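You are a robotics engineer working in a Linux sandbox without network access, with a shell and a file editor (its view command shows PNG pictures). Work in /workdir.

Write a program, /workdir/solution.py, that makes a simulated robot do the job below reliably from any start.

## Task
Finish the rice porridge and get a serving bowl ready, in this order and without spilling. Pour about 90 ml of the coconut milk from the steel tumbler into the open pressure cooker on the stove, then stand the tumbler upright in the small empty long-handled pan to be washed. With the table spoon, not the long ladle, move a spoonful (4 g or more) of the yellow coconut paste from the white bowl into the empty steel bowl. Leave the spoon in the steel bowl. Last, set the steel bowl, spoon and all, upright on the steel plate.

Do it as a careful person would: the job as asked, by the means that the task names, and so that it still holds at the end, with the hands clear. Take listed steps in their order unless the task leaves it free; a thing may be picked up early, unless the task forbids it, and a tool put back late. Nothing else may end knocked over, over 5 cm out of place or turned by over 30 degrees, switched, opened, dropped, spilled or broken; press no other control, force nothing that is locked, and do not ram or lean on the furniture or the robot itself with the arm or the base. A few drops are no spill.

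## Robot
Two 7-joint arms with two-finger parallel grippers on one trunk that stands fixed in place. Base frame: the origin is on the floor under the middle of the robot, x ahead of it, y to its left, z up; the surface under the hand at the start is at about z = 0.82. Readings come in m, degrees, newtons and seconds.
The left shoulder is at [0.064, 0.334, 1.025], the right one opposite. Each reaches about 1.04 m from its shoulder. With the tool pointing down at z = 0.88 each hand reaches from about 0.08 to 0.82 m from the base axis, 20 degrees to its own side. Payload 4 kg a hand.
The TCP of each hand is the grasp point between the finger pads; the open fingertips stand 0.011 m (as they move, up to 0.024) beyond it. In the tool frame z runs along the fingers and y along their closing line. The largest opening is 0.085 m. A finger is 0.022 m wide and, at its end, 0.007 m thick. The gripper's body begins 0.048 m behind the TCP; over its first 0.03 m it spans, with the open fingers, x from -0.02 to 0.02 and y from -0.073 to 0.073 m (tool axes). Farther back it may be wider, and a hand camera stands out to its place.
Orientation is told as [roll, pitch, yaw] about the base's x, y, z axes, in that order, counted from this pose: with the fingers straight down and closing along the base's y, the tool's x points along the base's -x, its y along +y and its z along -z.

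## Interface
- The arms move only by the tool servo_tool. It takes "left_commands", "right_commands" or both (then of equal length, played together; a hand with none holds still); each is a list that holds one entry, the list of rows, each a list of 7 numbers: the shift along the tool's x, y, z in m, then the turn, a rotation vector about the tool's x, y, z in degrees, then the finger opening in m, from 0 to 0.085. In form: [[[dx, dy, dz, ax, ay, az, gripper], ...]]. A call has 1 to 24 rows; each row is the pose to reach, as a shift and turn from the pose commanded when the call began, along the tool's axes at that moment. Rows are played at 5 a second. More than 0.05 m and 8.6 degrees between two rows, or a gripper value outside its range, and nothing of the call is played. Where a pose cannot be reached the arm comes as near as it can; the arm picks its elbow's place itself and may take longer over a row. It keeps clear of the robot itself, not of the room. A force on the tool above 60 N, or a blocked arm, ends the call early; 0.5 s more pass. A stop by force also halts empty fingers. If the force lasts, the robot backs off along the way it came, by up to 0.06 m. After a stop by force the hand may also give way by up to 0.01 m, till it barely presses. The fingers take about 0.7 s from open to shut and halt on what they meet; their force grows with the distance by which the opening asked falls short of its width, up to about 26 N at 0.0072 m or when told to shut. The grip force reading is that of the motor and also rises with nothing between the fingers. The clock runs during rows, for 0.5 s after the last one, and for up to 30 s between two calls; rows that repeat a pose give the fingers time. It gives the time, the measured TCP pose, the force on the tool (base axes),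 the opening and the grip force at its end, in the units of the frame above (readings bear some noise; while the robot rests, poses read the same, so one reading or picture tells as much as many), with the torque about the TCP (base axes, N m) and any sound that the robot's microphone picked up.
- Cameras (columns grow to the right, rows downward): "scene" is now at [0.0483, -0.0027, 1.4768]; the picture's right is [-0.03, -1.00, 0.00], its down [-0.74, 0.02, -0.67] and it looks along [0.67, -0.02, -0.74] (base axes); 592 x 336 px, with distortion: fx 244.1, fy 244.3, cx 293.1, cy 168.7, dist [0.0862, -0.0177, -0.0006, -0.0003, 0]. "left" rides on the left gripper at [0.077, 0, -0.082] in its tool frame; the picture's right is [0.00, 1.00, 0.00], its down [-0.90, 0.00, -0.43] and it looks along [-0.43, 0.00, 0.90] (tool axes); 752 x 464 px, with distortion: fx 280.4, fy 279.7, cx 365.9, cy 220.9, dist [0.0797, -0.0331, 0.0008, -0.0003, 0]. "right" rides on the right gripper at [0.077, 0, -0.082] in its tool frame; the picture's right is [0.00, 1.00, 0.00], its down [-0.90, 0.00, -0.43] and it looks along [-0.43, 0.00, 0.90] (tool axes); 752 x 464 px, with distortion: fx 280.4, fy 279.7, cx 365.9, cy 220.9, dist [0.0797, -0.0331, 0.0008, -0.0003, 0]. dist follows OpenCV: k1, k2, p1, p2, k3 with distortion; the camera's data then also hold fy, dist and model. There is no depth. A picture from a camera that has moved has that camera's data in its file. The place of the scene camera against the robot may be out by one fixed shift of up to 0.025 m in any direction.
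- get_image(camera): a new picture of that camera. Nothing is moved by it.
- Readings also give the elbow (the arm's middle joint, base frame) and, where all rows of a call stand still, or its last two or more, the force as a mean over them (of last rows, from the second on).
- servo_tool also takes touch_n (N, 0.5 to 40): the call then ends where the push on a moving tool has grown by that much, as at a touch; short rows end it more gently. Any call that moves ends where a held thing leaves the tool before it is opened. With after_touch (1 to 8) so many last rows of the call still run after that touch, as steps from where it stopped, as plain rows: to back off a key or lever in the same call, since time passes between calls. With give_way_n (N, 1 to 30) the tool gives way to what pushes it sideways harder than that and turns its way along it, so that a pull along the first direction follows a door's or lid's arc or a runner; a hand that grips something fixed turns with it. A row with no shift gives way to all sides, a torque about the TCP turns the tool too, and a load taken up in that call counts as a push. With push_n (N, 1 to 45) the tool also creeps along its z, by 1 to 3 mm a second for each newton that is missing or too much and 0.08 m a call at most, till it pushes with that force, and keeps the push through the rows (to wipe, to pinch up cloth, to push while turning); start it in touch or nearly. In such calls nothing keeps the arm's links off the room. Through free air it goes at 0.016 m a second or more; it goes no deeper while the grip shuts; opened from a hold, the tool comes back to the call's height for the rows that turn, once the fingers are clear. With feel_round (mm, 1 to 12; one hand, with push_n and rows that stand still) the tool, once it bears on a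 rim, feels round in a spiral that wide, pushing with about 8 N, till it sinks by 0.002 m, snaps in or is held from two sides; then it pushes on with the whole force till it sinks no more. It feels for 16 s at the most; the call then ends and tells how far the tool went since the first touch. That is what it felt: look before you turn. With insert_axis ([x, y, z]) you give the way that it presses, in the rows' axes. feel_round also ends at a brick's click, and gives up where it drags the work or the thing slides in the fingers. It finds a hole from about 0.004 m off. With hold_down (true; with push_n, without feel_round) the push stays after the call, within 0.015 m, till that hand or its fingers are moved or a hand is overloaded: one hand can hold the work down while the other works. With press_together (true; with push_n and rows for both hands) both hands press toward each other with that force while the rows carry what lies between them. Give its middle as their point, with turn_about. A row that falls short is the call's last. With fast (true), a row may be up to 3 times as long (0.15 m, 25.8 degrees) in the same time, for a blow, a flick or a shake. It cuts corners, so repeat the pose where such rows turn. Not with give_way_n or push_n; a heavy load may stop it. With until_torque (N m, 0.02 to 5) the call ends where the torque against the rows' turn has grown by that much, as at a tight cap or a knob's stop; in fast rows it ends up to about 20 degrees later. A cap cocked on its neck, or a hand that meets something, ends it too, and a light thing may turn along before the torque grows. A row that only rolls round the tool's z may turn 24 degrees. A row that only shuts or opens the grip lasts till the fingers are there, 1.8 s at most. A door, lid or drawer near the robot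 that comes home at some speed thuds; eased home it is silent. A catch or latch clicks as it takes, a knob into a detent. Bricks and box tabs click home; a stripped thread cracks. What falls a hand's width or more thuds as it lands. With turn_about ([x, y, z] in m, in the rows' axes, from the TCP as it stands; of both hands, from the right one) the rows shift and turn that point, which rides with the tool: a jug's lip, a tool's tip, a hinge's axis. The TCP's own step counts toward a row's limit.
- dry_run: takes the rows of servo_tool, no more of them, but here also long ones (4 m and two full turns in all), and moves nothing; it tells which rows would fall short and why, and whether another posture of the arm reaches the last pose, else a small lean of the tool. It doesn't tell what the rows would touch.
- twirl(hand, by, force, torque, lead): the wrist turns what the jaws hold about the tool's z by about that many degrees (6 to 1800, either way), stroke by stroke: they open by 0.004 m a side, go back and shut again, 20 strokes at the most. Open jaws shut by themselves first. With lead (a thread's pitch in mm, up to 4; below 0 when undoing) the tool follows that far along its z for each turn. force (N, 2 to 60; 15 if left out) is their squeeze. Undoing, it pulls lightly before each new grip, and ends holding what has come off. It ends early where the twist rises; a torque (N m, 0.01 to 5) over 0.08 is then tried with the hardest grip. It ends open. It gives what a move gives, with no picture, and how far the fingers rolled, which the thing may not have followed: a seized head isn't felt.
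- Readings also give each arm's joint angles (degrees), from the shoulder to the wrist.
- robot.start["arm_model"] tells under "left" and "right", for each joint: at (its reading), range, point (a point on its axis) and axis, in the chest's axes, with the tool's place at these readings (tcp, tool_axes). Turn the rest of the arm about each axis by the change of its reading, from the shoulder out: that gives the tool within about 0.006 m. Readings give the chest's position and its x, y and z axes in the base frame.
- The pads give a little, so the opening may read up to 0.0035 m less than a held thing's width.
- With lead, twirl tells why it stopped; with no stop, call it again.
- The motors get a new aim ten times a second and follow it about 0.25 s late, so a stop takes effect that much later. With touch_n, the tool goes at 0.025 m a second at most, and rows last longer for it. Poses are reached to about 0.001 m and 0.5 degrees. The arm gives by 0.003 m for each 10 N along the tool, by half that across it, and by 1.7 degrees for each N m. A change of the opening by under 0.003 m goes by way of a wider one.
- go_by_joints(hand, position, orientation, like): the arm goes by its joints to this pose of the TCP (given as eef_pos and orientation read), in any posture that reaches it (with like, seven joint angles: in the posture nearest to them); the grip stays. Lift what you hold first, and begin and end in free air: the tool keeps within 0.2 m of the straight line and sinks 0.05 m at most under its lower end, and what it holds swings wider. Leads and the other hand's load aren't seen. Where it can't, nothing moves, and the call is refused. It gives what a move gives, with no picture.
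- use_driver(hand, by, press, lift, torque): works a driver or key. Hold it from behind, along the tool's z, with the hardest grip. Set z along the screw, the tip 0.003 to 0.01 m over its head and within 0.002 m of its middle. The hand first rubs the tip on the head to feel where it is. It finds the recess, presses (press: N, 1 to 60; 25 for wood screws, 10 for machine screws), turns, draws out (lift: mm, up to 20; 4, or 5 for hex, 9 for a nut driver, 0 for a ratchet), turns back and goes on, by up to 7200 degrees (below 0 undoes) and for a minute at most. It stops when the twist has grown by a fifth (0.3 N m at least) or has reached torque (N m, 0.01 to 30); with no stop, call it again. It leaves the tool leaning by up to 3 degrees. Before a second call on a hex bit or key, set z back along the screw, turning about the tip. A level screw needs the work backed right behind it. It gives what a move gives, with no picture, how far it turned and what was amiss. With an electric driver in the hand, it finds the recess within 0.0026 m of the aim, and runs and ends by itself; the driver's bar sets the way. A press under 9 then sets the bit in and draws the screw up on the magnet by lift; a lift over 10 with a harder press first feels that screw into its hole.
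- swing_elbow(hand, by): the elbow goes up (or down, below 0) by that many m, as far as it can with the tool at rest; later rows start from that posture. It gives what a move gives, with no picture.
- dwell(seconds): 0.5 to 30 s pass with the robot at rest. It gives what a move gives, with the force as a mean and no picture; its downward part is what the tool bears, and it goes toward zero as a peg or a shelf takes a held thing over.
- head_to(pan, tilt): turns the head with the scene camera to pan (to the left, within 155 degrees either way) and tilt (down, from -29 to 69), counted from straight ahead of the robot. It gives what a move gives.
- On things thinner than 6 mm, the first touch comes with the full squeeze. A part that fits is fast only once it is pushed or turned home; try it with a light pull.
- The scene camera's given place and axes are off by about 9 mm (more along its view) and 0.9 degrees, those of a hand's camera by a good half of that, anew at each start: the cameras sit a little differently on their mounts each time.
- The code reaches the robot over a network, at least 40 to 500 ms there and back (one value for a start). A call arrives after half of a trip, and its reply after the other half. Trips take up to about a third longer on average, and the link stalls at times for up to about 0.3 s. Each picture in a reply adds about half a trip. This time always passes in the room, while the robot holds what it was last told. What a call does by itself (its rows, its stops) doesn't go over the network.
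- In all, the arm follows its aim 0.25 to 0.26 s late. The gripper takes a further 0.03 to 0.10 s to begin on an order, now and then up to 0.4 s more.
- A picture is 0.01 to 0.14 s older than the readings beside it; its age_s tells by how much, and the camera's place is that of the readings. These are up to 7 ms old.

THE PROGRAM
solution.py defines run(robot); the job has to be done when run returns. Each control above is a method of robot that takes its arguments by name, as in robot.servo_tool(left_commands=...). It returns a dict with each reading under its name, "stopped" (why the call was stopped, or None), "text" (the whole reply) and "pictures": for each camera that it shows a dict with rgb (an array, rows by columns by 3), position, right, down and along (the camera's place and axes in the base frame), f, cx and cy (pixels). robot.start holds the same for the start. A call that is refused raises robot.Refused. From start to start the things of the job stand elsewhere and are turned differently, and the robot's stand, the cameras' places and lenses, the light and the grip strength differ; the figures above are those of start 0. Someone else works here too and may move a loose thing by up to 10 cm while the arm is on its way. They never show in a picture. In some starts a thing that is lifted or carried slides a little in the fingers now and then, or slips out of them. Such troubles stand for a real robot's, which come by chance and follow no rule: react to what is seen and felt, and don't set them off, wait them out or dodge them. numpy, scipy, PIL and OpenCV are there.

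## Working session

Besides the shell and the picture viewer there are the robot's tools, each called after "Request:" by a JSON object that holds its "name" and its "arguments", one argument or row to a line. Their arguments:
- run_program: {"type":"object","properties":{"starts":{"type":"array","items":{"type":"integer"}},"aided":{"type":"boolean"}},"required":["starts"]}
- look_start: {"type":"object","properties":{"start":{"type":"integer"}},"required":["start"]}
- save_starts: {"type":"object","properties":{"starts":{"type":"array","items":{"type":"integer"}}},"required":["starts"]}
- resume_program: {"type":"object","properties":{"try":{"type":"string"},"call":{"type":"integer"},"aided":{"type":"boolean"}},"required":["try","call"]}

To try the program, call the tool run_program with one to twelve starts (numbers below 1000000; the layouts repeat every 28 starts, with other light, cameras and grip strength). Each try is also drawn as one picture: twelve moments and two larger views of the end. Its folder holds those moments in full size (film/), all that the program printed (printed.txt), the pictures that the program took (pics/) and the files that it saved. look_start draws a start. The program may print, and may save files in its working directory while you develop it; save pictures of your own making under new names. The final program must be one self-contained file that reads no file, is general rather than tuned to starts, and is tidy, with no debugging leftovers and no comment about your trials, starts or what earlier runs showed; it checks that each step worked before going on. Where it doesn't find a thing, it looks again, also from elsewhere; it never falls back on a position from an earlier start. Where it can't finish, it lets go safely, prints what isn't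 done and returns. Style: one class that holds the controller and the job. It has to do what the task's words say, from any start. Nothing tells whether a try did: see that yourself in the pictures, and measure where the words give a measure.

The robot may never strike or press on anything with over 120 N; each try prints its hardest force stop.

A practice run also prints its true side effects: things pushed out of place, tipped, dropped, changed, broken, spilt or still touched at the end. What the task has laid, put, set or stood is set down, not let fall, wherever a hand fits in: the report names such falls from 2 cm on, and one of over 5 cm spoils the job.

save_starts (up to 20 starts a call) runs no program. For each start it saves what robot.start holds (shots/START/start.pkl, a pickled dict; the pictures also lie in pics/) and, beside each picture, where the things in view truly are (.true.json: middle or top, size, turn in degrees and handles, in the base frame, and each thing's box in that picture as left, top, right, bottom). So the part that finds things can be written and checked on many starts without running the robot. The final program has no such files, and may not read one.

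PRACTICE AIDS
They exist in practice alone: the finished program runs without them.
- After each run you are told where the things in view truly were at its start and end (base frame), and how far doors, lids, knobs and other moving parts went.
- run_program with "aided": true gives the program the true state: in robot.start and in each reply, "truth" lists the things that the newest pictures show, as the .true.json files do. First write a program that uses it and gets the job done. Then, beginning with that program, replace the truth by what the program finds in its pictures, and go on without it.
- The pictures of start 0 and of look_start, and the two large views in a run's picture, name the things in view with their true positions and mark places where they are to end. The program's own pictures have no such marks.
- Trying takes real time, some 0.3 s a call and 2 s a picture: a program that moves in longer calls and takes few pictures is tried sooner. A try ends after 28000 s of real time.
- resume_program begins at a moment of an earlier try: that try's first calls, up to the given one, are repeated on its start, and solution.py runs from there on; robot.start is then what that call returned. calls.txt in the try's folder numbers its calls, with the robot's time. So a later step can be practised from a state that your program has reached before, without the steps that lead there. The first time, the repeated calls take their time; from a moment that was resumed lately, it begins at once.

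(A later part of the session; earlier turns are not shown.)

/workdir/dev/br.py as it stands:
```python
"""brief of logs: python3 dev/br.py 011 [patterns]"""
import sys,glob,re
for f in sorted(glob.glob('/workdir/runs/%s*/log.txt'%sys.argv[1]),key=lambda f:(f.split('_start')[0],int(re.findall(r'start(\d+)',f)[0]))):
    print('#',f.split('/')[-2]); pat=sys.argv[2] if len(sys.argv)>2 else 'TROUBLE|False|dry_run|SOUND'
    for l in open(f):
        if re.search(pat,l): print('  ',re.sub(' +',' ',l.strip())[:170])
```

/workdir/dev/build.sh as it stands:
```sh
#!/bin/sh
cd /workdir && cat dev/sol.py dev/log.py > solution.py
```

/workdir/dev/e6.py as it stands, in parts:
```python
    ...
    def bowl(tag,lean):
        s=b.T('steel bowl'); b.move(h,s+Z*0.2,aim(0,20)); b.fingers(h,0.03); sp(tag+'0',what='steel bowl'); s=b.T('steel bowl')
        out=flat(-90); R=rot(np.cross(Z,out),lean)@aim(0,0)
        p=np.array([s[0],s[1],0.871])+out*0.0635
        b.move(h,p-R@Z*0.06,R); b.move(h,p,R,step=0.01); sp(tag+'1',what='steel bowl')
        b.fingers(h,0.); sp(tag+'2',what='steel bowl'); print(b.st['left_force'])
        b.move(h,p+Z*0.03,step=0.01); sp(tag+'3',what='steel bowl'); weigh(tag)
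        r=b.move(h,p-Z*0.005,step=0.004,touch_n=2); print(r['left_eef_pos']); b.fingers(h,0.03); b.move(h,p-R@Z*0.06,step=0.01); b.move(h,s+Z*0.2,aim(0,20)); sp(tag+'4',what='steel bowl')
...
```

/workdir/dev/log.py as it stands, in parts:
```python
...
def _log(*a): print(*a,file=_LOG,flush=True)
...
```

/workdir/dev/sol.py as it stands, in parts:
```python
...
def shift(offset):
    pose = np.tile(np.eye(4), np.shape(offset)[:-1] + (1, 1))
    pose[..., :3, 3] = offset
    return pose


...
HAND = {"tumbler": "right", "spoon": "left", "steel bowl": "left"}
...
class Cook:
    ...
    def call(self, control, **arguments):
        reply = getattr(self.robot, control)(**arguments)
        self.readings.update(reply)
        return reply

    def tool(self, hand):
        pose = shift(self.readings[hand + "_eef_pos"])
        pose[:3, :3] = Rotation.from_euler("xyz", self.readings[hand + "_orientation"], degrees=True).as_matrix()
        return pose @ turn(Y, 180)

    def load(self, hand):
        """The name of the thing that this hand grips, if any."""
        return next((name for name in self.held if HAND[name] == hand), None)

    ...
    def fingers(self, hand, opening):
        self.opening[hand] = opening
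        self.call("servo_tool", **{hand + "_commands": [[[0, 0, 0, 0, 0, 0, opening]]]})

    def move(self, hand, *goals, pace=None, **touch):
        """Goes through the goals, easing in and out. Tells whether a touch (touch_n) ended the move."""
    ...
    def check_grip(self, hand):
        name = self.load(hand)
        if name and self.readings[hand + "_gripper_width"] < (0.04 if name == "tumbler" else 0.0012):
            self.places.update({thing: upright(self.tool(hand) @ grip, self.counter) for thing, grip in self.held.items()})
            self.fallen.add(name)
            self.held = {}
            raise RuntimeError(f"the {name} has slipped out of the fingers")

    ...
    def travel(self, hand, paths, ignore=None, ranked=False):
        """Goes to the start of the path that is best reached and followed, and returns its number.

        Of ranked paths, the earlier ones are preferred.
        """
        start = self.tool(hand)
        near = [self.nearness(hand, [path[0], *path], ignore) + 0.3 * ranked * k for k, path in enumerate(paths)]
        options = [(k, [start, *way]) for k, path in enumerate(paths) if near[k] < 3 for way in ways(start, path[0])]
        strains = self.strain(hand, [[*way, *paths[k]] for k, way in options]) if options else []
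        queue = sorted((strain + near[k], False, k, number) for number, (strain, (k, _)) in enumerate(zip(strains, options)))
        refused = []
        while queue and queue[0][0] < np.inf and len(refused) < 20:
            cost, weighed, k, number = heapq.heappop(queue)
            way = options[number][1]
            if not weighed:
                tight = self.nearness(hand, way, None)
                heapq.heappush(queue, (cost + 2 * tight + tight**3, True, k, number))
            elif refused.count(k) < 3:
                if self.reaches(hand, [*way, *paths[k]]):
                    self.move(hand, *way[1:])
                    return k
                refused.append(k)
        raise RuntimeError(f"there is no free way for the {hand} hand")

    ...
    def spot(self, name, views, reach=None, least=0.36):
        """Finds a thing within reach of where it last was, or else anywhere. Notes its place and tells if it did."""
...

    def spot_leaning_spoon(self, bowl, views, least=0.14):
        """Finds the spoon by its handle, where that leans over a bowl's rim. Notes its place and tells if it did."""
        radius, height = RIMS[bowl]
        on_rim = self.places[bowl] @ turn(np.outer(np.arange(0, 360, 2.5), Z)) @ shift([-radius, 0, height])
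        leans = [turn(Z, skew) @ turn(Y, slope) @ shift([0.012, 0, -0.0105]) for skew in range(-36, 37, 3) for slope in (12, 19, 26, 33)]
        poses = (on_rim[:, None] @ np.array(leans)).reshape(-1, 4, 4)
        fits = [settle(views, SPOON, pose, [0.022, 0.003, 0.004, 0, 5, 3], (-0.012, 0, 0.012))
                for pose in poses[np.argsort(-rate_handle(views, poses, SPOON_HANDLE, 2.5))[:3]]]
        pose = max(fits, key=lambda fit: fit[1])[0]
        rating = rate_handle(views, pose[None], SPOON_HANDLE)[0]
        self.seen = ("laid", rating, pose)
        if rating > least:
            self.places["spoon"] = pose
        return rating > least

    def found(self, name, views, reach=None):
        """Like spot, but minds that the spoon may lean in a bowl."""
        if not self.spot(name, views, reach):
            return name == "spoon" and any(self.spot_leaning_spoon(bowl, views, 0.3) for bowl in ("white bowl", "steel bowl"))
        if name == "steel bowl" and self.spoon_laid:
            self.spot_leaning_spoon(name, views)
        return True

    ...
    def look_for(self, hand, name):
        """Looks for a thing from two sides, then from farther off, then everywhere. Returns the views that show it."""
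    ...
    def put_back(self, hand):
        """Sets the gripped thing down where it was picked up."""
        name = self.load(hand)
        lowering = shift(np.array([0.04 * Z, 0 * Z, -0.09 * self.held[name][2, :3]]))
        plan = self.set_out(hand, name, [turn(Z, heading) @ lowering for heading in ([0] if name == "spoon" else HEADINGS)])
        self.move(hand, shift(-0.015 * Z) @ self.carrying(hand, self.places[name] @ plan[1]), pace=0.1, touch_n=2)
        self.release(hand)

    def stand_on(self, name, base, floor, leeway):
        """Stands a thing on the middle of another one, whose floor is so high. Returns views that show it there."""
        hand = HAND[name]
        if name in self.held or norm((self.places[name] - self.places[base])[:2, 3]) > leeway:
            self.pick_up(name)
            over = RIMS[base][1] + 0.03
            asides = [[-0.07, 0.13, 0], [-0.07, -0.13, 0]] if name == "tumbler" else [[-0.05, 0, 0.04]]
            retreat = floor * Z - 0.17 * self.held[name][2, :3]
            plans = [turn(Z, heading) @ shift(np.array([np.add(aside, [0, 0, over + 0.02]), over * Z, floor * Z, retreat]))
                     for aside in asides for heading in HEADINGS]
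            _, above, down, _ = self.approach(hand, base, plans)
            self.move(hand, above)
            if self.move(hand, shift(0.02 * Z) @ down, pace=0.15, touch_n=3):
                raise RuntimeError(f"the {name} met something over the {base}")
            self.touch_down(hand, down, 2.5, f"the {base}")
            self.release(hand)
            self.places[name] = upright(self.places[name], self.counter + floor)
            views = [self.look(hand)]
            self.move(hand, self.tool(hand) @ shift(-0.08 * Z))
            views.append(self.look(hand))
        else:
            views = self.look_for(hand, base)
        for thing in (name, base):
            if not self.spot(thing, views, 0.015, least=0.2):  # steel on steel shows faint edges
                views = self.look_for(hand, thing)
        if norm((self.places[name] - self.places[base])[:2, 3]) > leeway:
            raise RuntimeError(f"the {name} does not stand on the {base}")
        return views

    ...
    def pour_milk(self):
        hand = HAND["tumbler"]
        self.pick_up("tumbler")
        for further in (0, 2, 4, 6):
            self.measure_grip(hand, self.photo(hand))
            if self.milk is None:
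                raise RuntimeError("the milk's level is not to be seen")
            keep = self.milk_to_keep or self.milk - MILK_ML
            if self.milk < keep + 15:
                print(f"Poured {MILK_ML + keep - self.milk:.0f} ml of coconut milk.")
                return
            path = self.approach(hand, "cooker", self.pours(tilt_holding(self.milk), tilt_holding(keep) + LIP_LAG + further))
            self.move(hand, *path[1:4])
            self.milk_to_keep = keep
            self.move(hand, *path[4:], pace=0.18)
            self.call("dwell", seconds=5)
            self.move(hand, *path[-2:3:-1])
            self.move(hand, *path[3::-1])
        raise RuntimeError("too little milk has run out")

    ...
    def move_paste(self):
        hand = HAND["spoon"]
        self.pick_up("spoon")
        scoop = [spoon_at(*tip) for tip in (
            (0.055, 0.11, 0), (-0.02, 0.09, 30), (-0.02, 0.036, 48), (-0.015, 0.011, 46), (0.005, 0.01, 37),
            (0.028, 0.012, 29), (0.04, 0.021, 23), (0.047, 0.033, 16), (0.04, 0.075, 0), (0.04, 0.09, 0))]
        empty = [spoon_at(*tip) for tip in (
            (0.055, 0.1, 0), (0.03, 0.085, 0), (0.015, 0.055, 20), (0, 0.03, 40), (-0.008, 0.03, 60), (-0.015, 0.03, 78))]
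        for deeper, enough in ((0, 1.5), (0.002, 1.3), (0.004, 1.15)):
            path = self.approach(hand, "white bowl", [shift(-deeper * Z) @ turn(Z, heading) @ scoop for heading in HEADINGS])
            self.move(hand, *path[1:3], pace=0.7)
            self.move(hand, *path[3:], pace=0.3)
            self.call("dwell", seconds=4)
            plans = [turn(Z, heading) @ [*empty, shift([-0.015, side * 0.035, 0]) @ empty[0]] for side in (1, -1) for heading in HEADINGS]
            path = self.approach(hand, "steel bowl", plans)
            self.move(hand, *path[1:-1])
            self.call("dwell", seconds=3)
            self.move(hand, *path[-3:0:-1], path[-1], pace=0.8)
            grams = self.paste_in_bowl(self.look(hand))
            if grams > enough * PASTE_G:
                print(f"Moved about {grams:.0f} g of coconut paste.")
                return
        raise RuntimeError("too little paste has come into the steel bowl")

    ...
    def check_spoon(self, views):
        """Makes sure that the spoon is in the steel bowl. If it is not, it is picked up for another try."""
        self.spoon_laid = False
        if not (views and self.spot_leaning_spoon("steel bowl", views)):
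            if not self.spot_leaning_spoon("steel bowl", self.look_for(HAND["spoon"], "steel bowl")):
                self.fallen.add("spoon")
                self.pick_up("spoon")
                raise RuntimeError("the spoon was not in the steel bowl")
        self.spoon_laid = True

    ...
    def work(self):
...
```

View /workdir/out/a.png

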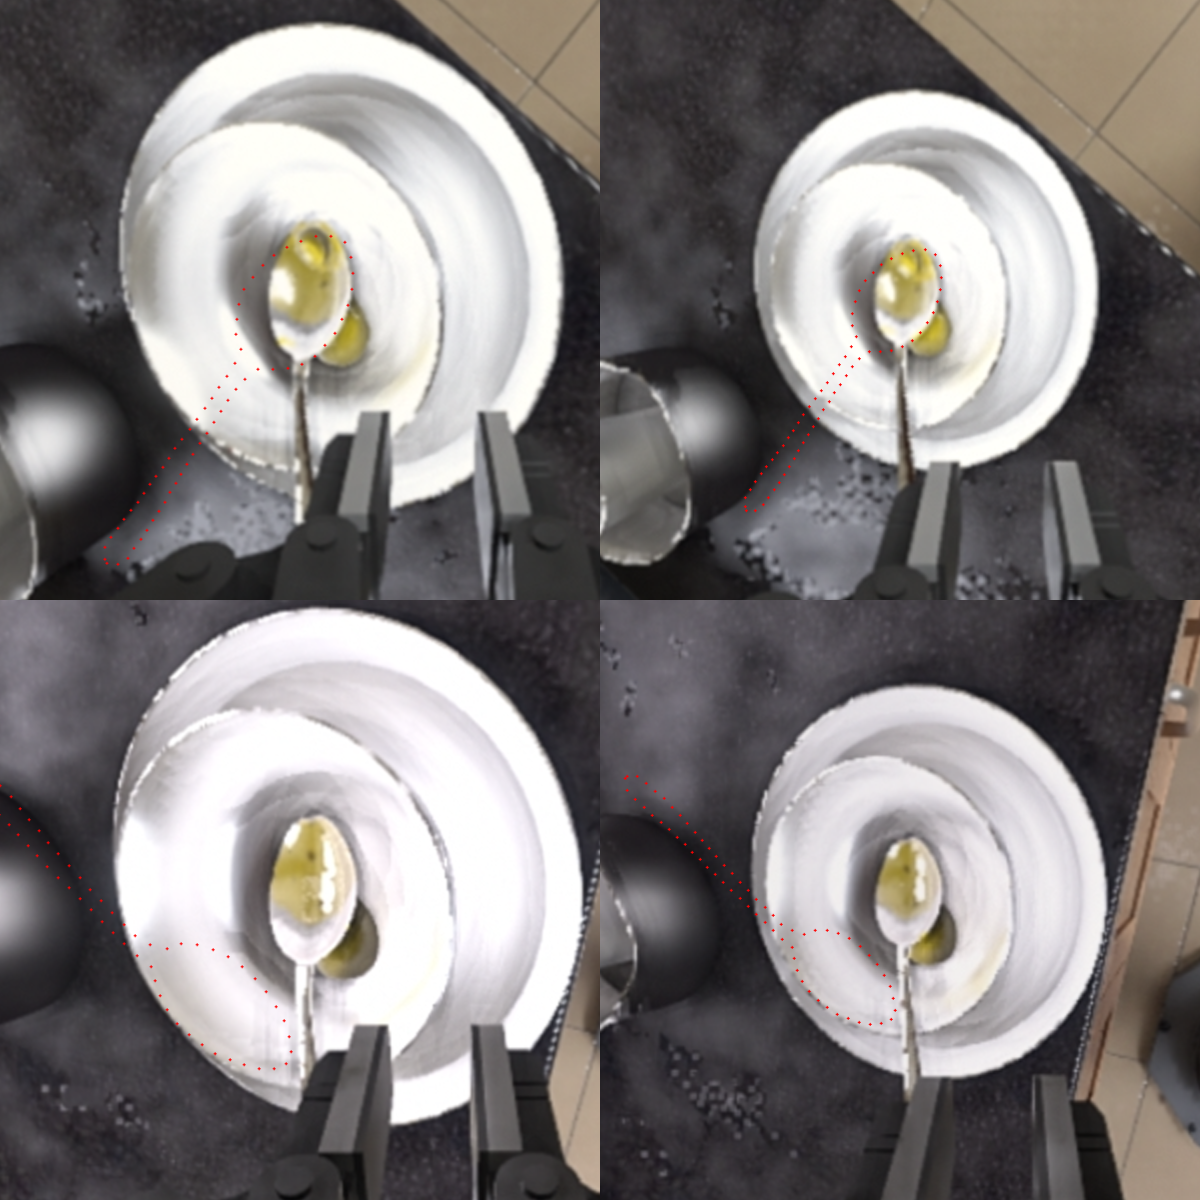

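```bash
cd /workdir; python3 - <<'E'
import re
s=open('dev/sol.py').read()
def rep(a,b):
    global s
    assert s.count(a)==1,(a,s.count(a))
    s=s.replace(a,b)
rep('def spot_leaning_spoon(self, bowl, views, least=0.14):','def spot_leaning_spoon(self, bowl, views, least=0.25):')
rep('''        """Like spot, but minds that the spoon may lean in a bowl."""
        if not self.spot(name, views, reach):
            return name == "spoon" and any(self.spot_leaning_spoon(bowl, views, 0.3) for bowl in ("white bowl", "steel bowl"))
        if name == "steel bowl" and self.spoon_laid:
''','''        """Like spot, but minds that the spoon may lean in a bowl, and that steel standing on steel has faint edges."""
        if name == "spoon":
            return self.spot(name, views, reach) or any(self.spot_leaning_spoon(bowl, views) for bowl in ("white bowl", "steel bowl"))
        stacked = self.places[name][2, 3] > self.counter + 0.001
        if not (self.spot(name, views, reach) or stacked and self.spot(name, views, 0.015, least=0.2)):
            return False
        if name == "steel bowl" and self.spoon_laid:
''')
rep('''            if not self.spot(thing, views, 0.015, least=0.2):  # steel on steel shows faint edges
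''','''            if not self.found(thing, views, 0.015):
''')
rep('''            if not self.spot_leaning_spoon("steel bowl", self.look_for(HAND["spoon"], "steel bowl")):''',
    '''            if not self.spot_leaning_spoon("steel bowl", self.look_for(HAND["spoon"], "steel bowl"), least=0.18):''')
rep('len(refused) < 20','len(refused) < 50')
rep('self.call("dwell", seconds=5)','self.call("dwell", seconds=5)  # the milk runs down to the lip\'s level')
rep('self.call("dwell", seconds=4)','self.call("dwell", seconds=4)  # what hangs from the spoon drips back into its own bowl')
rep('self.call("dwell", seconds=3)','self.call("dwell", seconds=3)  # the paste slides off')
open('dev/sol.py','w').write(s)
l=open('dev/log.py').read().replace('least=0.14','least=0.25'); open('dev/log.py','w').write(l)
E
cat dev/drop.py; cat dev/kk.sh; for f in runs/0{19,20,22,23}_*/log.txt; do grep "spot pan 2 0.015" $f | tail -1 | awk '{print $6}'; done | sort | tr '\n' ' '; echo;  for f in runs/0{19,20,22,23}_*/log.txt; do grep "spot plate 2 0.015" $f | tail -1 | awk '{print $6}'; done | sort | tr '\n' ' '
```

```text
# ---- experiment: lets the spoon go over a bowl, then goes on with the job
def run(robot):
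    c=Dev(robot); rng=np.random.default_rng(int(robot.start['left_joint angles'][0]*10))
    try:
        c.survey(); h='left'
        c.pick_up('spoon')
        path=c.approach(h,'white bowl',[turn(Z,a)@[spoon_at(rng.uniform(0.03,0.06),0.1,0)] for a in HEADINGS])
        c.move(h,path[0]@shift([0,rng.uniform(-0.02,0.02),0]))
        P=c.tool(h)@c.held['spoon']; c.held={}; c.fingers(h,0.04); c.places['spoon']=upright(P,c.counter); c.fallen.add('spoon')
        c.back_off()
        for step in (c.move_paste,c.leave_spoon):
            for _ in range(4):
                if c.attempt(step): break
                c.attempt(c.back_off)
    finally: pickle.dump(_P,open('pics.pkl','wb'))
#!/bin/sh
cd /workdir; m=$(( ($1+$2)/2 ))
OMP_NUM_THREADS=1 python3 dev/ksim.py $1 $m > out/k0.txt & OMP_NUM_THREADS=1 python3 dev/ksim.py $m $2 > out/k1.txt; wait
cat out/k0.txt out/k1.txt > out/k.txt
python3 - <<'P'
import re,numpy as np
L=[l.split('#')[0] for l in open('/workdir/out/k.txt')]
V=np.array([[float(x) for x in re.match(r'(\d+) elbow (\S+) q2 (\S+) room (\S+) no (\d+) near (\S+)',l).groups()] for l in L])
print(len(L),'fail',sum('FAIL' in l for l in L),'trouble',sum('Trouble' in l for l in L),'elbow<1.1',(V[:,1]<1.1).sum(),'q2<-20',(V[:,2]<-20).sum(),'room<6',(V[:,3]<6).sum(),'no>0',(V[:,4]>0).sum(),'near>1.5',(V[:,5]>1.5).sum())
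for l,v in zip(L,V):
    if 'Trouble' in l or v[1]<1.1 or v[4]>2 or v[5]>1.5: print(l[:110])
P
0.58 0.62 0.63 0.64 0.64 0.64 0.66 0.66 0.66 0.68 0.71 0.71 0.73 0.73 0.73 0.73 0.73 0.74 0.74 0.74 0.74 0.74 0.74 0.75 0.75 0.75 0.75 0.75 0.76 0.76 
0.66 0.68 0.71 0.72 0.72 0.73 0.74 0.74 0.74 0.75 0.75 0.75 0.76 0.76 0.76 0.77 0.77 0.77 0.77 0.77 0.78 0.78 0.79 0.80 0.80 0.80 0.81 0.83 0.83 0.83 
```

```bash
cd /workdir; for r in 014_start8 015_start35 015_start16 012_start12 011_start4 019_start40; do echo "# $r"; grep -m1 -B7 "TROUBLE" runs/$r/log.txt | cut -c1-150; done; echo; echo "--- slides seen (>4mm or >4deg)"; python3 - <<'E'
import glob,re,numpy as np
for f in sorted(glob.glob('/workdir/runs/0[12]*/log.txt')):
    out=[]
    for l in open(f):
        m=re.match(r'\s+grip ([a-z ]+?) \[(.*?)\] \[(.*?)\]',l)
        if m:
            a=np.array(m[2].split(),float); b=np.array(m[3].split(),float)
            if np.linalg.norm(a)>7 or np.linalg.norm(b)>7: out.append('%s %.0fmm %.0fdeg'%(m[1],np.linalg.norm(a),np.linalg.norm(b)))
    if out: print(f.split('/')[-2],out[:6])
E
```

```text
# 014_start8
   dry_run says no: heading 53 [-0.2, 61.7, -45.1, 67.7, -15.2, 33.0, 75.7] right hand would fall short: row 22, 23 (row 22: joint 4 at its end (1 is 
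   dry_run says no: heading 73 [-0.2, 61.7, -45.1, 67.7, -15.2, 33.0, 75.7] right hand would fall short: row 17, 18, 19, 20, 21 (row 17: joint 4 at it
   dry_run says no: heading 43 [-0.2, 61.7, -45.1, 67.7, -15.2, 33.0, 75.7] right hand would fall short: row 21, 22, 23, 24 (row 21: joint 4 at its en
   dry_run says no: heading 43 [-0.2, 61.7, -45.1, 67.7, -15.2, 33.0, 75.7] right hand would fall short: row 20, 21, 22, 23, 24 (row 20: joint 4 at it
   dry_run says no: heading 43 [-0.2, 61.7, -45.1, 67.7, -15.2, 33.0, 75.7] right hand would fall short: row 20, 21, 22, 23, 24 (row 20: joint 4 at it
115 go way near 3.3
121 stop stopped in row 8 (right hand): the held thing left the tool; the comma [[0.6702, 0.1172, 1.0549], [0.8, 0.4, 1.3], 0.0002]
121 TROUBLE the tumbler has slipped out of the fingers call 53 [(0.0852, [-36.5, 28.8, -4.3, 55.6, 2.4, 85.7, -2.1]), (0.0002, [2.2, 51.6, -42.8, 59.1
# 015_start35
   spot tumbler 1 0.015 True 0.79 [ 0.659 -0.254] 0 err [-0.49 -1.36] yaw -115
107 pic 10 right call 41
   grip tumbler [-0.416 -1.7   -1.5  ] [-0.    -0.116 -0.   ] w 0.0655 milk 151.2 err [-0.835 -0.966 -0.858] tilt 0/0
109 pic 11 right call 43
   grip tumbler [-0.873 -0.075  0.004] [-0.     0.549  0.   ] w 0.0655 milk 151.2 err [-1.166 -0.791 -1.757] tilt 0/0
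109 go way near 0.2
114 stop stopped in row 10 (right hand): the held thing left the tool; the comm [[0.6662, -0.2462, 1.0673], [-1.1, -0.4, 0.9], 0.0001]
114 TROUBLE the tumbler has slipped out of the fingers call 45 [(0.0853, [-36.5, 28.9, -4.4, 55.6, 2.6, 85.6, -1.9]), (0.0001, [1.2, 21.4, -28.5, 103.
# 015_start16
191 pic 18 left call 81
   spot spoon 1 0.015 True 0.63 [0.388 0.116] 86 err [0.955 1.644] yaw 86
195 stop stopped in row 6 (left hand): the force on the tool changed by as much [[0.3845, 0.074, 0.846], [-0.2, -0.1, 1.4], 0.0241]
201 pic 19 left call 88
   grip spoon [-1.535 -0.567  0.907] [ 0.  -1.5 -0. ] w 0.0099  err [ 1.277 -0.667  0.381] tilt 0/2
201 go way near 0.0
205 stop stopped in row 8 (left hand): the held thing left the tool; the comman [[0.3896, 0.0734, 0.9812], [-0.5, 0.0, 0.0], 0.0002]
205 TROUBLE the spoon has slipped out of the fingers call 90 [(0.0002, [66.8, 36.4, 20.4, 79.9, 14.9, 89.2, -132.8]), (0.0769, [-35.8, 28.6, -2.8, 55.
# 012_start12
84 pic 8 right call 33
   spot tumbler 1 0.015 True 0.78 [0.564 0.015] 0 err [ 0.41 -0.36] yaw -176
88 pic 9 right call 36
   spot tumbler 1 0.015 True 0.77 [0.565 0.014] 0 err [ 0.5  -0.79] yaw -176
97 pic 10 right call 41
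   grip tumbler [ 1.284  0.975 -0.747] [-0.   -0.43 -0.  ] w 0.0644 milk 148.3 err [ 0.455 -0.347 -0.045] tilt 0/0
102 stop stopped in row 11 (right hand): the held thing left the tool; the comm [[0.7348, -0.0134, 1.0731], [0.2, -0.3, 0.3], 0.0001]
102 TROUBLE the tumbler is not in the fingers call 43 [(0.0856, [-17.2, -18.6, 13.7, 105.3, -4.4, 70.2, 22.2]), (0.0001, [13.2, 44.0, 11.9, 59.1, -63.
# 011_start4
296 at spoon heading 88 risk 0.61 [-86.2, -42.1, -97.7, 104.2, -6.3, 76.1, -97.6]
297 pic 16 left call 78
   spot spoon 1 0.015 True 0.69 [0.336 0.265] 86 err [0.323 0.805] yaw 87
301 pic 17 left call 81
   spot spoon 1 0.015 True 0.67 [0.337 0.266] 86 err [1.092 1.765] yaw 87
306 stop stopped in row 6 (left hand): the force on the tool changed by as much [[0.3354, 0.2241, 0.8459], [0.3, 0.3, 1.1], 0.0239]
312 stop stopped in row 9 (left hand): the held thing left the tool; the comman [[0.335, 0.2238, 0.9358], [-0.4, 0.9, -0.4], 0.0]
312 TROUBLE the spoon is not in the fingers call 86
# 019_start40
   dry_run says no: heading 44 [-6.1, 67.2, -49.0, 55.6, -8.5, 76.7, 100.7] right hand would fall short: row 5, 19, 20, 21, 22, 23, 24 (row 5: joint 6
   dry_run says no: heading 94 [-6.1, 67.2, -49.0, 55.6, -8.5, 76.7, 100.7] right hand would fall short: row 12, 13, 14, 15, 16, 17, 18, 19, 20, 21 (r
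   dry_run says no: heading 84 [-6.1, 67.2, -49.0, 55.6, -8.5, 76.7, 100.7] right hand would fall short: row 15, 16, 17, 18, 19, 20, 21 (row 15: joint
   dry_run says no: heading 94 [-6.1, 67.2, -49.0, 55.6, -8.5, 76.7, 100.7] right hand would fall short: row 8, 9, 10, 11, 12, 13, 14, 15, 16, 17, 18,
   dry_run says no: heading 94 [-6.1, 67.2, -49.0, 55.6, -8.5, 76.7, 100.7] right hand would fall short: row 7, 8, 9, 10, 11, 12, 13, 14, 15, 16, 17, 
   dry_run says no: heading 14 [-6.1, 67.2, -49.0, 55.6, -8.5, 76.7, 100.7] right hand would fall short: row 18, 19, 20, 21, 22, 23, 24 (row 18: joint
   dry_run says no: heading 34 [-6.1, 67.2, -49.0, 55.6, -8.5, 76.7, 100.7] right hand would fall short: row 18, 19, 20, 21, 22, 23, 24 (row 18: joint
108 TROUBLE there is no free way for the right hand call 63 [(0.085, [-35.8, 28.9, -3.0, 55.4, 1.8, 85.9, -1.7]), (0.0674, [-6.1, 67.2, -49.0, 55.6, -

--- slides seen (>4mm or >4deg)
010_start0 ['steel bowl 8mm 1deg']
011_start2 ['spoon 7mm 8deg', 'spoon 7mm 17deg', 'spoon 9mm 2deg']
011_start3 ['spoon 9mm 8deg', 'spoon 8mm 6deg']
011_start4 ['spoon 8mm 11deg', 'spoon 20mm 14deg']
011_start5 ['spoon 15mm 9deg', 'spoon 10mm 4deg', 'steel bowl 17mm 14deg']
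011_start6 ['spoon 8mm 3deg', 'spoon 7mm 4deg']
012_start1 ['spoon 13mm 9deg', 'spoon 16mm 7deg']
012_start10 ['spoon 14mm 7deg', 'spoon 12mm 4deg']
012_start11 ['spoon 11mm 3deg', 'spoon 8mm 4deg']
012_start8 ['spoon 10mm 4deg', 'spoon 11mm 6deg']
014_start12 ['steel bowl 11mm 1deg']
014_start4 ['steel bowl 8mm 3deg']
015_start33 ['spoon 4mm 9deg']
016_start5 ['spoon 7mm 13deg']
019_start16 ['tumbler 7mm 4deg', 'tumbler 7mm 5deg', 'tumbler 7mm 3deg', 'tumbler 8mm 0deg', 'tumbler 12mm 0deg']
019_start38 ['spoon 5mm 8deg']
019_start40 ['tumbler 18mm 11deg', 'tumbler 19mm 7deg', 'spoon 6mm 8deg', 'steel bowl 8mm 5deg']
019_start41 ['spoon 9mm 13deg']
020_start40 ['spoon 15mm 11deg']
020_start47 ['spoon 7mm 3deg']
023_start40 ['spoon 11mm 7deg']
023_start63 ['spoon 8mm 14deg', 'steel bowl 16mm 12deg']
```

```bash
cd /workdir; cat > dev/inject.py <<'E'


# ---- experiment: faults put in by hand, to try the recovery code
class Inj(Dev):
    todo=set()
    def travel(s,hand,paths,ignore=None,ranked=False):
        n=s.load(hand)
        if ('drop',n) in s.todo:
            s.todo.discard(('drop',n)); _log('   INJECT drop',n)
            s.move(hand,shift({'tumbler':0.0,'spoon':0.03,'steel bowl':0.015}[n]*Z+[0.004,0.003,0])@s.tool(hand))
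            w=s.readings[hand+'_gripper_width']
            s.fingers(hand,min(0.085,w+0.012)); s.fingers(hand,0.085 if n=='tumbler' else 0.03)
            H=s.held; s.held={}; s.move(hand,shift(0.07*Z)@s.tool(hand)); s.held=H
            s.fingers(hand,0.0); s.check_grip(hand)
        return super().travel(hand,paths,ignore,ranked)
    def measure_grip(s,hand,view):
        n=s.load(hand); st=[f.name for f in traceback.extract_stack()]
        key=(n,'pan' if 'stand_on' in st and 'approach' in st and n=='tumbler' else 'plate' if 'stand_on' in st and 'approach' in st else
             'after' if 'pour_milk' in st and s.milk_to_keep else 'cooker' if 'approach' in st else None)
        super().measure_grip(hand,view)
        if key in s.todo:
            s.todo.discard(key); _log('   INJECT put back',key); s.put_back(hand); raise RuntimeError('injected slide')
def run(robot):
    c=Inj(robot); k=int(abs(robot.start['left_joint angles'][0]*10)+abs(robot.start['right_joint angles'][1]*10))%2
    c.todo=[{('drop','tumbler'),('drop','spoon'),('drop','steel bowl')},
            {('tumbler','cooker'),('tumbler','after'),('tumbler','pan'),('steel bowl','plate')}][k]
    print('experiment',k)
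    try: c.work()
    finally: pickle.dump(_P,open('pics.pkl','wb'))
E
cat dev/sol.py dev/log.py dev/inject.py > solution.py; python3 -c "import ast;ast.parse(open('solution.py').read())"
```

```text
(no output)
```

Request:
{"name": "run_program", "arguments": {
  "starts": [69,70,71,72,73,74],
  "aided": true
}}

```text
start 69: the program ran to its end; ended at 534 s after 241 calls; force stops 0; side effects: none; picture: runs/024_start69/film.png
truly, at the start (base frame, m): tumbler of coconut milk middle [0.579, -0.185, 0.866], turned 95.0 degrees; pressure cooker middle [0.843, -0.042, 1.003], turned -90.0 degrees; milk pan middle [0.519, -0.425, 0.869], turned 168.0 degrees; spoon middle [0.322, 0.162, 0.829], turned -105.0 degrees; white bowl of coconut paste middle [0.54, 0.05, 0.85], turned -90.0 degrees; steel bowl middle [0.399, 0.436, 0.845], turned 156.0 degrees; steel plate top [0.377, -0.156, 0.821], turned -10.0 degrees; steel plate middle [0.377, -0.156, 0.83], turned -10.0 degrees; right burner knob middle [0.716, -0.391, 0.873], turned to 0.0 degrees (shut 0.0, open 180.0)
truly, at the end (base frame, m): tumbler of coconut milk middle [0.592, -0.444, 0.871], turned 110.0 degrees; pressure cooker middle [0.843, -0.042, 1.003], turned -90.0 degrees; milk pan middle [0.519, -0.425, 0.869], turned 168.0 degrees; spoon middle [0.339, -0.129, 0.868], turned -36.0 degrees; white bowl of coconut paste middle [0.54, 0.05, 0.85], turned -90.0 degrees; steel bowl middle [0.376, -0.157, 0.849], turned 174.0 degrees; steel plate top [0.377, -0.156, 0.821], turned -10.0 degrees; ladle middle [0.368, -0.727, 0.825], turned -89.0 degrees; right burner knob middle [0.716, -0.391, 0.873], turned to 0.0 degrees (shut 0.0, open 180.0); top left drawer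 unit drawer middle [0.514, 0.687, 0.708], slid to 0.0 (shut 0.0, open 0.475); onion middle [0.48, -0.98, 0.859], turned -90.0 degrees
truly, parts that move: right burner knob turns from 0 (shut) to 180 (open) degrees: 0 at the start, 0 to 0 on the way, 0 at the end; top left drawer unit drawer slides from 0 (shut) to 475 (open) mm: 0 at the start, 0 to 0 on the way, 0 at the end; left burner knob turns from 0 (shut) to 180 (open) degrees: 0 at the start, 0 to 0 on the way, 0 at the end; lighter button slides from 0 (shut) to 14 (open) mm: -0 at the start, -0 to -0 on the way, -0 at the end; gas cock turns from 0 (shut) to 90 (open) degrees: 90 at the start, 90 to 90 on the way, 90 at the end; left pot cupboard door turns from 0 (shut) to 108 (open) degrees: 0 at the start, 0 to 0 on the way, 0 at the end; second left drawer unit drawer slides from 0 (shut) to 475 (open) mm: 0 at the start, 0 to 0 on the way, 0 at the end; right pot cupboard door turns from 0 (shut) to 108 (open) degrees: 0 at the start, 0 to 0 on the way, 0 at the end
experiment 1
Trouble: injected slide.
Trouble: injected slide.
Poured 90 ml of coconut milk.
Trouble: injected slide.
Moved about 13 g of coconut paste.
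Trouble: injected slide.
The job is done.

start 70: the program ran to its end; ended at 557 s after 286 calls; force stops 0; side effects: none; picture: runs/024_start70/film.png
truly, at the start (base frame, m): tumbler of coconut milk middle [0.645, -0.105, 0.866], turned -35.0 degrees; pressure cooker middle [0.893, 0.008, 1.003], turned -90.0 degrees; milk pan middle [0.661, -0.456, 0.869], turned -84.0 degrees; spoon middle [0.373, 0.051, 0.829], turned -99.0 degrees; white bowl of coconut paste middle [0.544, 0.281, 0.85], turned -97.0 degrees; steel bowl middle [0.567, 0.501, 0.845], turned 56.0 degrees; steel plate top [0.421, -0.228, 0.821], turned -77.0 degrees; steel plate middle [0.421, -0.228, 0.83], turned -77.0 degrees; ladle middle [0.418, -0.677, 0.825], turned -89.0 degrees
truly, at the end (base frame, m): tumbler of coconut milk middle [0.656, -0.383, 0.871], turned -166.0 degrees; pressure cooker middle [0.893, 0.008, 1.003], turned -90.0 degrees; milk pan middle [0.661, -0.456, 0.869], turned -84.0 degrees; spoon middle [0.465, -0.212, 0.868], turned -161.0 degrees; white bowl of coconut paste middle [0.544, 0.281, 0.85], turned -97.0 degrees; steel bowl middle [0.421, -0.228, 0.849], turned -41.0 degrees; steel plate top [0.421, -0.228, 0.821], turned -77.0 degrees; ladle middle [0.418, -0.677, 0.825], turned -89.0 degrees; onion middle [0.53, -0.93, 0.859], turned -90.0 degrees; top left drawer unit drawer middle [0.564, 0.737, 0.708], slid to 0.0 (shut 0.0, open 0.475); garlic bulb middle [0.56, -1.0, 0.846], turned -50.0 degrees
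truly, parts that move: top left drawer unit drawer slides from 0 (shut) to 475 (open) mm: 0 at the start, 0 to 0 on the way, 0 at the end; left burner knob turns from 0 (shut) to 180 (open) degrees: 0 at the start, 0 to 0 on the way, 0 at the end; right burner knob turns from 0 (shut) to 180 (open) degrees: 0 at the start, 0 to 0 on the way, 0 at the end; lighter button slides from 0 (shut) to 14 (open) mm: -0 at the start, -0 to -0 on the way, -0 at the end; right pot cupboard door turns from 0 (shut) to 108 (open) degrees: 0 at the start, 0 to 0 on the way, 0 at the end; left pot cupboard door turns from 0 (shut) to 108 (open) degrees: 0 at the start, 0 to 0 on the way, 0 at the end; second left drawer unit drawer slides from 0 (shut) to 475 (open) mm: 0 at the start, 0 to 0 on the way, 0 at the end; left store cupboard door turns from 0 (shut) to 108 (open) degrees: 0 at the start, 0 to 0 on the way, 0 at the end
experiment 1
Trouble: injected slide.
Trouble: injected slide.
Poured 90 ml of coconut milk.
Trouble: injected slide.
Trouble: the fingers have missed the spoon.
Moved about 9 g of coconut paste.
Trouble: injected slide.
The job is done.

start 71: the program ran to its end; ended at 439 s after 242 calls; force stops 0; side effects: none; picture: runs/024_start71/film.png
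truly, at the start (base frame, m): tumbler of coconut milk middle [0.666, -0.126, 0.866], turned -88.0 degrees; pressure cooker middle [0.843, 0.008, 1.003], turned -90.0 degrees; milk pan middle [0.565, -0.45, 0.869], turned -108.0 degrees; spoon middle [0.353, 0.068, 0.829], turned -32.0 degrees; white bowl of coconut paste middle [0.547, 0.19, 0.85], turned -7.0 degrees; steel bowl middle [0.444, 0.382, 0.845], turned 41.0 degrees; steel plate top [0.4, -0.14, 0.821], turned -90.0 degrees; steel plate middle [0.4, -0.14, 0.83], turned -90.0 degrees; ladle middle [0.368, -0.677, 0.825], turned -89.0 degrees; right burner knob middle [0.716, -0.341, 0.873], turned to 0.0 degrees (shut 0.0, open 180.0)
truly, at the end (base frame, m): tumbler of coconut milk middle [0.59, -0.38, 0.871], turned -155.0 degrees; pressure cooker middle [0.843, 0.008, 1.003], turned -90.0 degrees; milk pan middle [0.565, -0.45, 0.869], turned -108.0 degrees; spoon middle [0.445, -0.109, 0.87], turned -146.0 degrees; white bowl of coconut paste middle [0.547, 0.19, 0.85], turned -7.0 degrees; steel bowl middle [0.4, -0.141, 0.849], turned -2.0 degrees; steel plate top [0.4, -0.14, 0.821], turned -90.0 degrees; ladle middle [0.368, -0.677, 0.825], turned -89.0 degrees; onion middle [0.48, -0.93, 0.859], turned -90.0 degrees; top left drawer unit drawer middle [0.514, 0.737, 0.708], slid to 0.0 (shut 0.0, open 0.475); right burner knob middle [0.716, -0.341, 0.873], turned to 0.0 degrees (shut 0.0, open 180.0); garlic bulb middle [0.51, -1.0, 0.846], turned -50.0 degrees
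truly, parts that move: right burner knob turns from 0 (shut) to 180 (open) degrees: 0 at the start, 0 to 0 on the way, 0 at the end; top left drawer unit drawer slides from 0 (shut) to 475 (open) mm: 0 at the start, 0 to 0 on the way, 0 at the end; left burner knob turns from 0 (shut) to 180 (open) degrees: 0 at the start, 0 to 0 on the way, 0 at the end; lighter button slides from 0 (shut) to 14 (open) mm: -0 at the start, -0 to -0 on the way, -0 at the end; right pot cupboard door turns from 0 (shut) to 108 (open) degrees: 0 at the start, 0 to 0 on the way, 0 at the end; left pot cupboard door turns from 0 (shut) to 108 (open) degrees: 0 at the start, 0 to 0 on the way, 0 at the end; second left drawer unit drawer slides from 0 (shut) to 475 (open) mm: 0 at the start, 0 to 0 on the way, 0 at the end
experiment 1
Trouble: injected slide.
Trouble: injected slide.
Poured 88 ml of coconut milk.
Trouble: injected slide.
Moved about 10 g of coconut paste.
Trouble: injected slide.
The job is done.

start 72: the program ran to its end; ended at 434 s after 242 calls; force stops 0; side effects: none; picture: runs/024_start72/film.png
truly, at the start (base frame, m): tumbler of coconut milk middle [0.629, -0.083, 0.866], turned -116.0 degrees; pressure cooker middle [0.893, -0.042, 1.003], turned -90.0 degrees; milk pan middle [0.619, -0.522, 0.869], turned -125.0 degrees; spoon middle [0.387, 0.114, 0.829], turned 86.0 degrees; white bowl of coconut paste middle [0.59, 0.05, 0.85], turned -90.0 degrees; steel bowl middle [0.52, 0.442, 0.845], turned 166.0 degrees; steel plate top [0.403, -0.158, 0.821], turned 89.0 degrees; steel plate middle [0.403, -0.158, 0.83], turned 89.0 degrees
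truly, at the end (base frame, m): tumbler of coconut milk middle [0.666, -0.463, 0.871], turned 112.0 degrees; pressure cooker middle [0.893, -0.042, 1.003], turned -90.0 degrees; milk pan middle [0.619, -0.522, 0.869], turned -125.0 degrees; spoon middle [0.363, -0.132, 0.868], turned -34.0 degrees; white bowl of coconut paste middle [0.59, 0.05, 0.85], turned -90.0 degrees; steel bowl middle [0.402, -0.159, 0.849], turned 65.0 degrees; steel plate top [0.403, -0.158, 0.821], turned 89.0 degrees; ladle middle [0.418, -0.727, 0.825], turned -89.0 degrees; top left drawer unit drawer middle [0.564, 0.687, 0.708], slid to 0.0 (shut 0.0, open 0.475); onion middle [0.53, -0.98, 0.859], turned -90.0 degrees; right burner knob middle [0.766, -0.391, 0.873], turned to 0.0 degrees (shut 0.0, open 180.0)
truly, parts that move: top left drawer unit drawer slides from 0 (shut) to 475 (open) mm: 0 at the start, 0 to 0 on the way, 0 at the end; right burner knob turns from 0 (shut) to 180 (open) degrees: 0 at the start, 0 to 0 on the way, 0 at the end; lighter button slides from 0 (shut) to 14 (open) mm: -0 at the start, -0 to -0 on the way, -0 at the end; left burner knob turns from 0 (shut) to 180 (open) degrees: 0 at the start, 0 to 0 on the way, 0 at the end; left pot cupboard door turns from 0 (shut) to 108 (open) degrees: 0 at the start, 0 to 0 on the way, 0 at the end; right pot cupboard door turns from 0 (shut) to 108 (open) degrees: 0 at the start, 0 to 0 on the way, 0 at the end; second left drawer unit drawer slides from 0 (shut) to 475 (open) mm: 0 at the start, 0 to 0 on the way, 0 at the end
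experiment 0
Trouble: the tumbler has slipped out of the fingers.
Poured 91 ml of coconut milk.
Trouble: the spoon has slipped out of the fingers.
Moved about 12 g of coconut paste.
Trouble: the steel bowl has slipped out of the fingers.
The job is done.

start 73: the program ran to its end; ended at 412 s after 239 calls; force stops 0; side effects: none; picture: runs/024_start73/film.png
truly, at the start (base frame, m): tumbler of coconut milk middle [0.696, -0.041, 0.866], turned 66.0 degrees; pressure cooker middle [0.893, 0.008, 1.003], turned -90.0 degrees; milk pan middle [0.665, -0.329, 0.869], turned -96.0 degrees; spoon middle [0.411, 0.373, 0.829], turned -105.0 degrees; white bowl of coconut paste middle [0.575, 0.114, 0.85], turned -175.0 degrees; steel bowl middle [0.586, 0.303, 0.845], turned -177.0 degrees; steel plate top [0.403, -0.096, 0.821], turned -87.0 degrees; steel plate middle [0.403, -0.096, 0.83], turned -87.0 degrees; ladle middle [0.418, -0.677, 0.825], turned -89.0 degrees
truly, at the end (base frame, m): tumbler of coconut milk middle [0.671, -0.251, 0.871], turned 0.0 degrees; pressure cooker middle [0.893, 0.008, 1.003], turned -90.0 degrees; milk pan middle [0.665, -0.329, 0.869], turned -96.0 degrees; spoon middle [0.444, -0.072, 0.868], turned -159.0 degrees; white bowl of coconut paste middle [0.575, 0.114, 0.85], turned -175.0 degrees; steel bowl middle [0.401, -0.095, 0.849], turned 117.0 degrees; steel plate top [0.403, -0.096, 0.821], turned -87.0 degrees; ladle middle [0.418, -0.677, 0.825], turned -89.0 degrees; onion middle [0.53, -0.93, 0.859], turned -90.0 degrees; top left drawer unit drawer middle [0.564, 0.737, 0.708], slid to 0.0 (shut 0.0, open 0.475); garlic bulb middle [0.56, -1.0, 0.846], turned -50.0 degrees
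truly, parts that move: top left drawer unit drawer slides from 0 (shut) to 475 (open) mm: 0 at the start, 0 to 0 on the way, 0 at the end; left burner knob turns from 0 (shut) to 180 (open) degrees: 0 at the start, 0 to 0 on the way, 0 at the end; right burner knob turns from 0 (shut) to 180 (open) degrees: 0 at the start, 0 to 0 on the way, 0 at the end; lighter button slides from 0 (shut) to 14 (open) mm: -0 at the start, -0 to -0 on the way, -0 at the end; left pot cupboard door turns from 0 (shut) to 108 (open) degrees: 0 at the start, 0 to 0 on the way, 0 at the end; second left drawer unit drawer slides from 0 (shut) to 475 (open) mm: 0 at the start, 0 to 0 on the way, 0 at the end; right pot cupboard door turns from 0 (shut) to 108 (open) degrees: 0 at the start, 0 to 0 on the way, 0 at the end
experiment 0
Trouble: the tumbler has slipped out of the fingers.
Poured 92 ml of coconut milk.
Trouble: the spoon has slipped out of the fingers.
Moved about 8 g of coconut paste.
Trouble: the steel bowl has slipped out of the fingers.
The job is done.

start 74: the program ran to its end; ended at 516 s after 254 calls; force stops 0; side effects: none; picture: runs/024_start74/film.png
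truly, at the start (base frame, m): tumbler of coconut milk middle [0.464, 0.041, 0.866], turned -8.0 degrees; pressure cooker middle [0.843, 0.008, 1.003], turned -90.0 degrees; milk pan middle [0.587, -0.355, 0.869], turned -90.0 degrees; spoon middle [0.369, 0.032, 0.829], turned -96.0 degrees; white bowl of coconut paste middle [0.512, 0.216, 0.85], turned 163.0 degrees; steel bowl middle [0.347, 0.406, 0.845], turned -119.0 degrees; steel plate top [0.374, -0.23, 0.821], turned -96.0 degrees; steel plate middle [0.374, -0.23, 0.83], turned -96.0 degrees; ladle middle [0.368, -0.677, 0.825], turned -89.0 degrees; right burner knob middle [0.716, -0.341, 0.873], turned to 0.0 degrees (shut 0.0, open 180.0)
truly, at the end (base frame, m): tumbler of coconut milk middle [0.588, -0.28, 0.871], turned -157.0 degrees; pressure cooker middle [0.843, 0.008, 1.003], turned -90.0 degrees; milk pan middle [0.587, -0.355, 0.869], turned -90.0 degrees; spoon middle [0.329, -0.207, 0.869], turned -25.0 degrees; white bowl of coconut paste middle [0.512, 0.216, 0.85], turned 163.0 degrees; steel bowl middle [0.375, -0.231, 0.849], turned -67.0 degrees; steel plate top [0.374, -0.23, 0.821], turned -96.0 degrees; ladle middle [0.368, -0.677, 0.825], turned -89.0 degrees; onion middle [0.48, -0.93, 0.859], turned -90.0 degrees; top left drawer unit drawer middle [0.514, 0.737, 0.708], slid to 0.0 (shut 0.0, open 0.475); right burner knob middle [0.716, -0.341, 0.873], turned to 0.0 degrees (shut 0.0, open 180.0); garlic bulb middle [0.51, -1.0, 0.846], turned -50.0 degrees
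truly, parts that move: right burner knob turns from 0 (shut) to 180 (open) degrees: 0 at the start, 0 to 0 on the way, 0 at the end; top left drawer unit drawer slides from 0 (shut) to 475 (open) mm: 0 at the start, 0 to 0 on the way, 0 at the end; left burner knob turns from 0 (shut) to 180 (open) degrees: 0 at the start, 0 to 0 on the way, 0 at the end; lighter button slides from 0 (shut) to 14 (open) mm: -0 at the start, -0 to -0 on the way, -0 at the end; right pot cupboard door turns from 0 (shut) to 108 (open) degrees: 0 at the start, 0 to 0 on the way, 0 at the end; left pot cupboard door turns from 0 (shut) to 108 (open) degrees: 0 at the start, 0 to 0 on the way, 0 at the end; second left drawer unit drawer slides from 0 (shut) to 475 (open) mm: 0 at the start, 0 to 0 on the way, 0 at the end
experiment 1
Trouble: injected slide.
Trouble: injected slide.
Poured 92 ml of coconut milk.
Trouble: injected slide.
Moved about 15 g of coconut paste.
Trouble: injected slide.
The job is done.
```

```bash
cd /workdir; grep -B14 -A22 "missed the spoon" runs/024_start70/log.txt | cut -c1-190; python3 dev/br.py 024 'False|SOUND|dry_run' | cut -c1-110 | head -50
```

```text
305 pic 28 right call 143
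308 pic 29 right call 146
   spot tumbler 2 0.015 True 0.65 [ 0.656 -0.383] -44 err [-0.211  0.125] yaw -166
   spot pan 2 0.015 True 0.71 [ 0.656 -0.381] -84 err [-1.249  0.145] yaw -84
308 go way near 0.0
312 at None heading -90 pitch 20 near 0.0 [32.9, 20.3, 46.8, 76.9, 4.6, 84.6, -79.0]
317 == move_paste call 149
318 go way near 0.0
323 at spoon heading -100 pitch 36 near 0.0 [-24.2, 20.6, -44.3, 110.5, -27.1, 52.9, 99.0]
325 pic 30 left call 154
   spot spoon 1 0.015 True 0.69 [0.373 0.049] -99 err [-0.292 -2.318] yaw -99
329 pic 31 left call 157
   spot spoon 1 0.015 True 0.68 [0.372 0.05 ] -98 err [-0.691 -1.131] yaw -99
333 stop stopped in row 6 (left hand): the force on the tool changed by as much [[0.3789, 0.0899, 0.8457], [-0.5, 0.6, 0.5], 0.0236]
336 TROUBLE the fingers have missed the spoon call 161 [(0.0, [-20.4, 40.2, -42.4, 123.1, -26.3, 23.6, 108.5]), (0.0805, [-35.6, 28.8, -2.8, 55.6, 1.9, 85.7, -2.0])]
336 == back_off call 161
339 == move_paste call 163
342 pic 32 left call 166
342 go way near 0.0
345 at spoon heading -108 pitch 30 near 0.0 [-43.8, 13.0, -45.8, 113.3, -20.7, 67.8, 116.2]
346 pic 33 left call 170
350 pic 34 left call 173
   spot spoon 2 0.13 True 0.72 [0.468 0.068] -96 err [ 1.628 -1.655] yaw -94
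350 go way near 0.0
354 at spoon heading -96 pitch 36 near 0.0 [-24.0, 29.1, -43.0, 98.3, -19.9, 55.0, 92.2]
355 pic 35 left call 177
   spot spoon 1 0.015 True 0.66 [0.459 0.069] -89 err [-6.939 -0.655] yaw -94
359 pic 36 left call 180
   spot spoon 1 0.015 True 0.67 [0.466 0.069] -94 err [-0.216 -0.945] yaw -94
365 stop stopped in row 6 (left hand): the force on the tool changed by as much [[0.4694, 0.1096, 0.8541], [0.3, 0.5, 1.3], 0.0]
370 stop stopped in row 6 (left hand): the force on the tool changed by as much [[0.4682, 0.1107, 0.8459], [0.1, 0.9, 1.0], 0.0238]
376 pic 37 left call 192
   grip spoon [-0.777  0.367  0.66 ] [ 0.    -1.125 -0.   ] w 0.0102  err [0.722 0.216 0.567] tilt 3/0
376 go way near 0.0
382 at white bowl heading -60 pitch 35 near 0.0 [-51.2, 27.9, -34.7, 108.9, -28.2, 45.2, 100.3]
384 pic 38 left call 196
   grip spoon [ 0.367 -0.233  0.212] [ 0.    -0.375  0.   ] w 0.0102  err [-0.222 -0.21  -0.158] tilt 3/1
# 024_start69
   spot steel bowl 2 0.015 False 0.31 [ 0.374 -0.157] 0 err [-1.594 0.227] yaw 174
# 024_start70
   laid steel bowl 2 False 0.19 yaw -61 true -60 26 err [ 0.141 0.884 -1.388]
# 024_start71
# 024_start72
# 024_start73
   spot steel bowl 2 0.015 False 0.36 [ 0.402 -0.099] 0 err [ 1.431 -3.806] yaw 117
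# 024_start74
   laid steel bowl 2 False 0.24 yaw -24 true -25 26 err [-2.688 -3.557 -4.489]
   laid steel bowl 2 False 0.24 yaw -24 true -25 26 err [-2.688 -3.557 -4.489]
   spot steel bowl 2 0.13 False 0.35 [ 0.373 -0.231] 0 err [-2.161 -0.323] yaw -67
```

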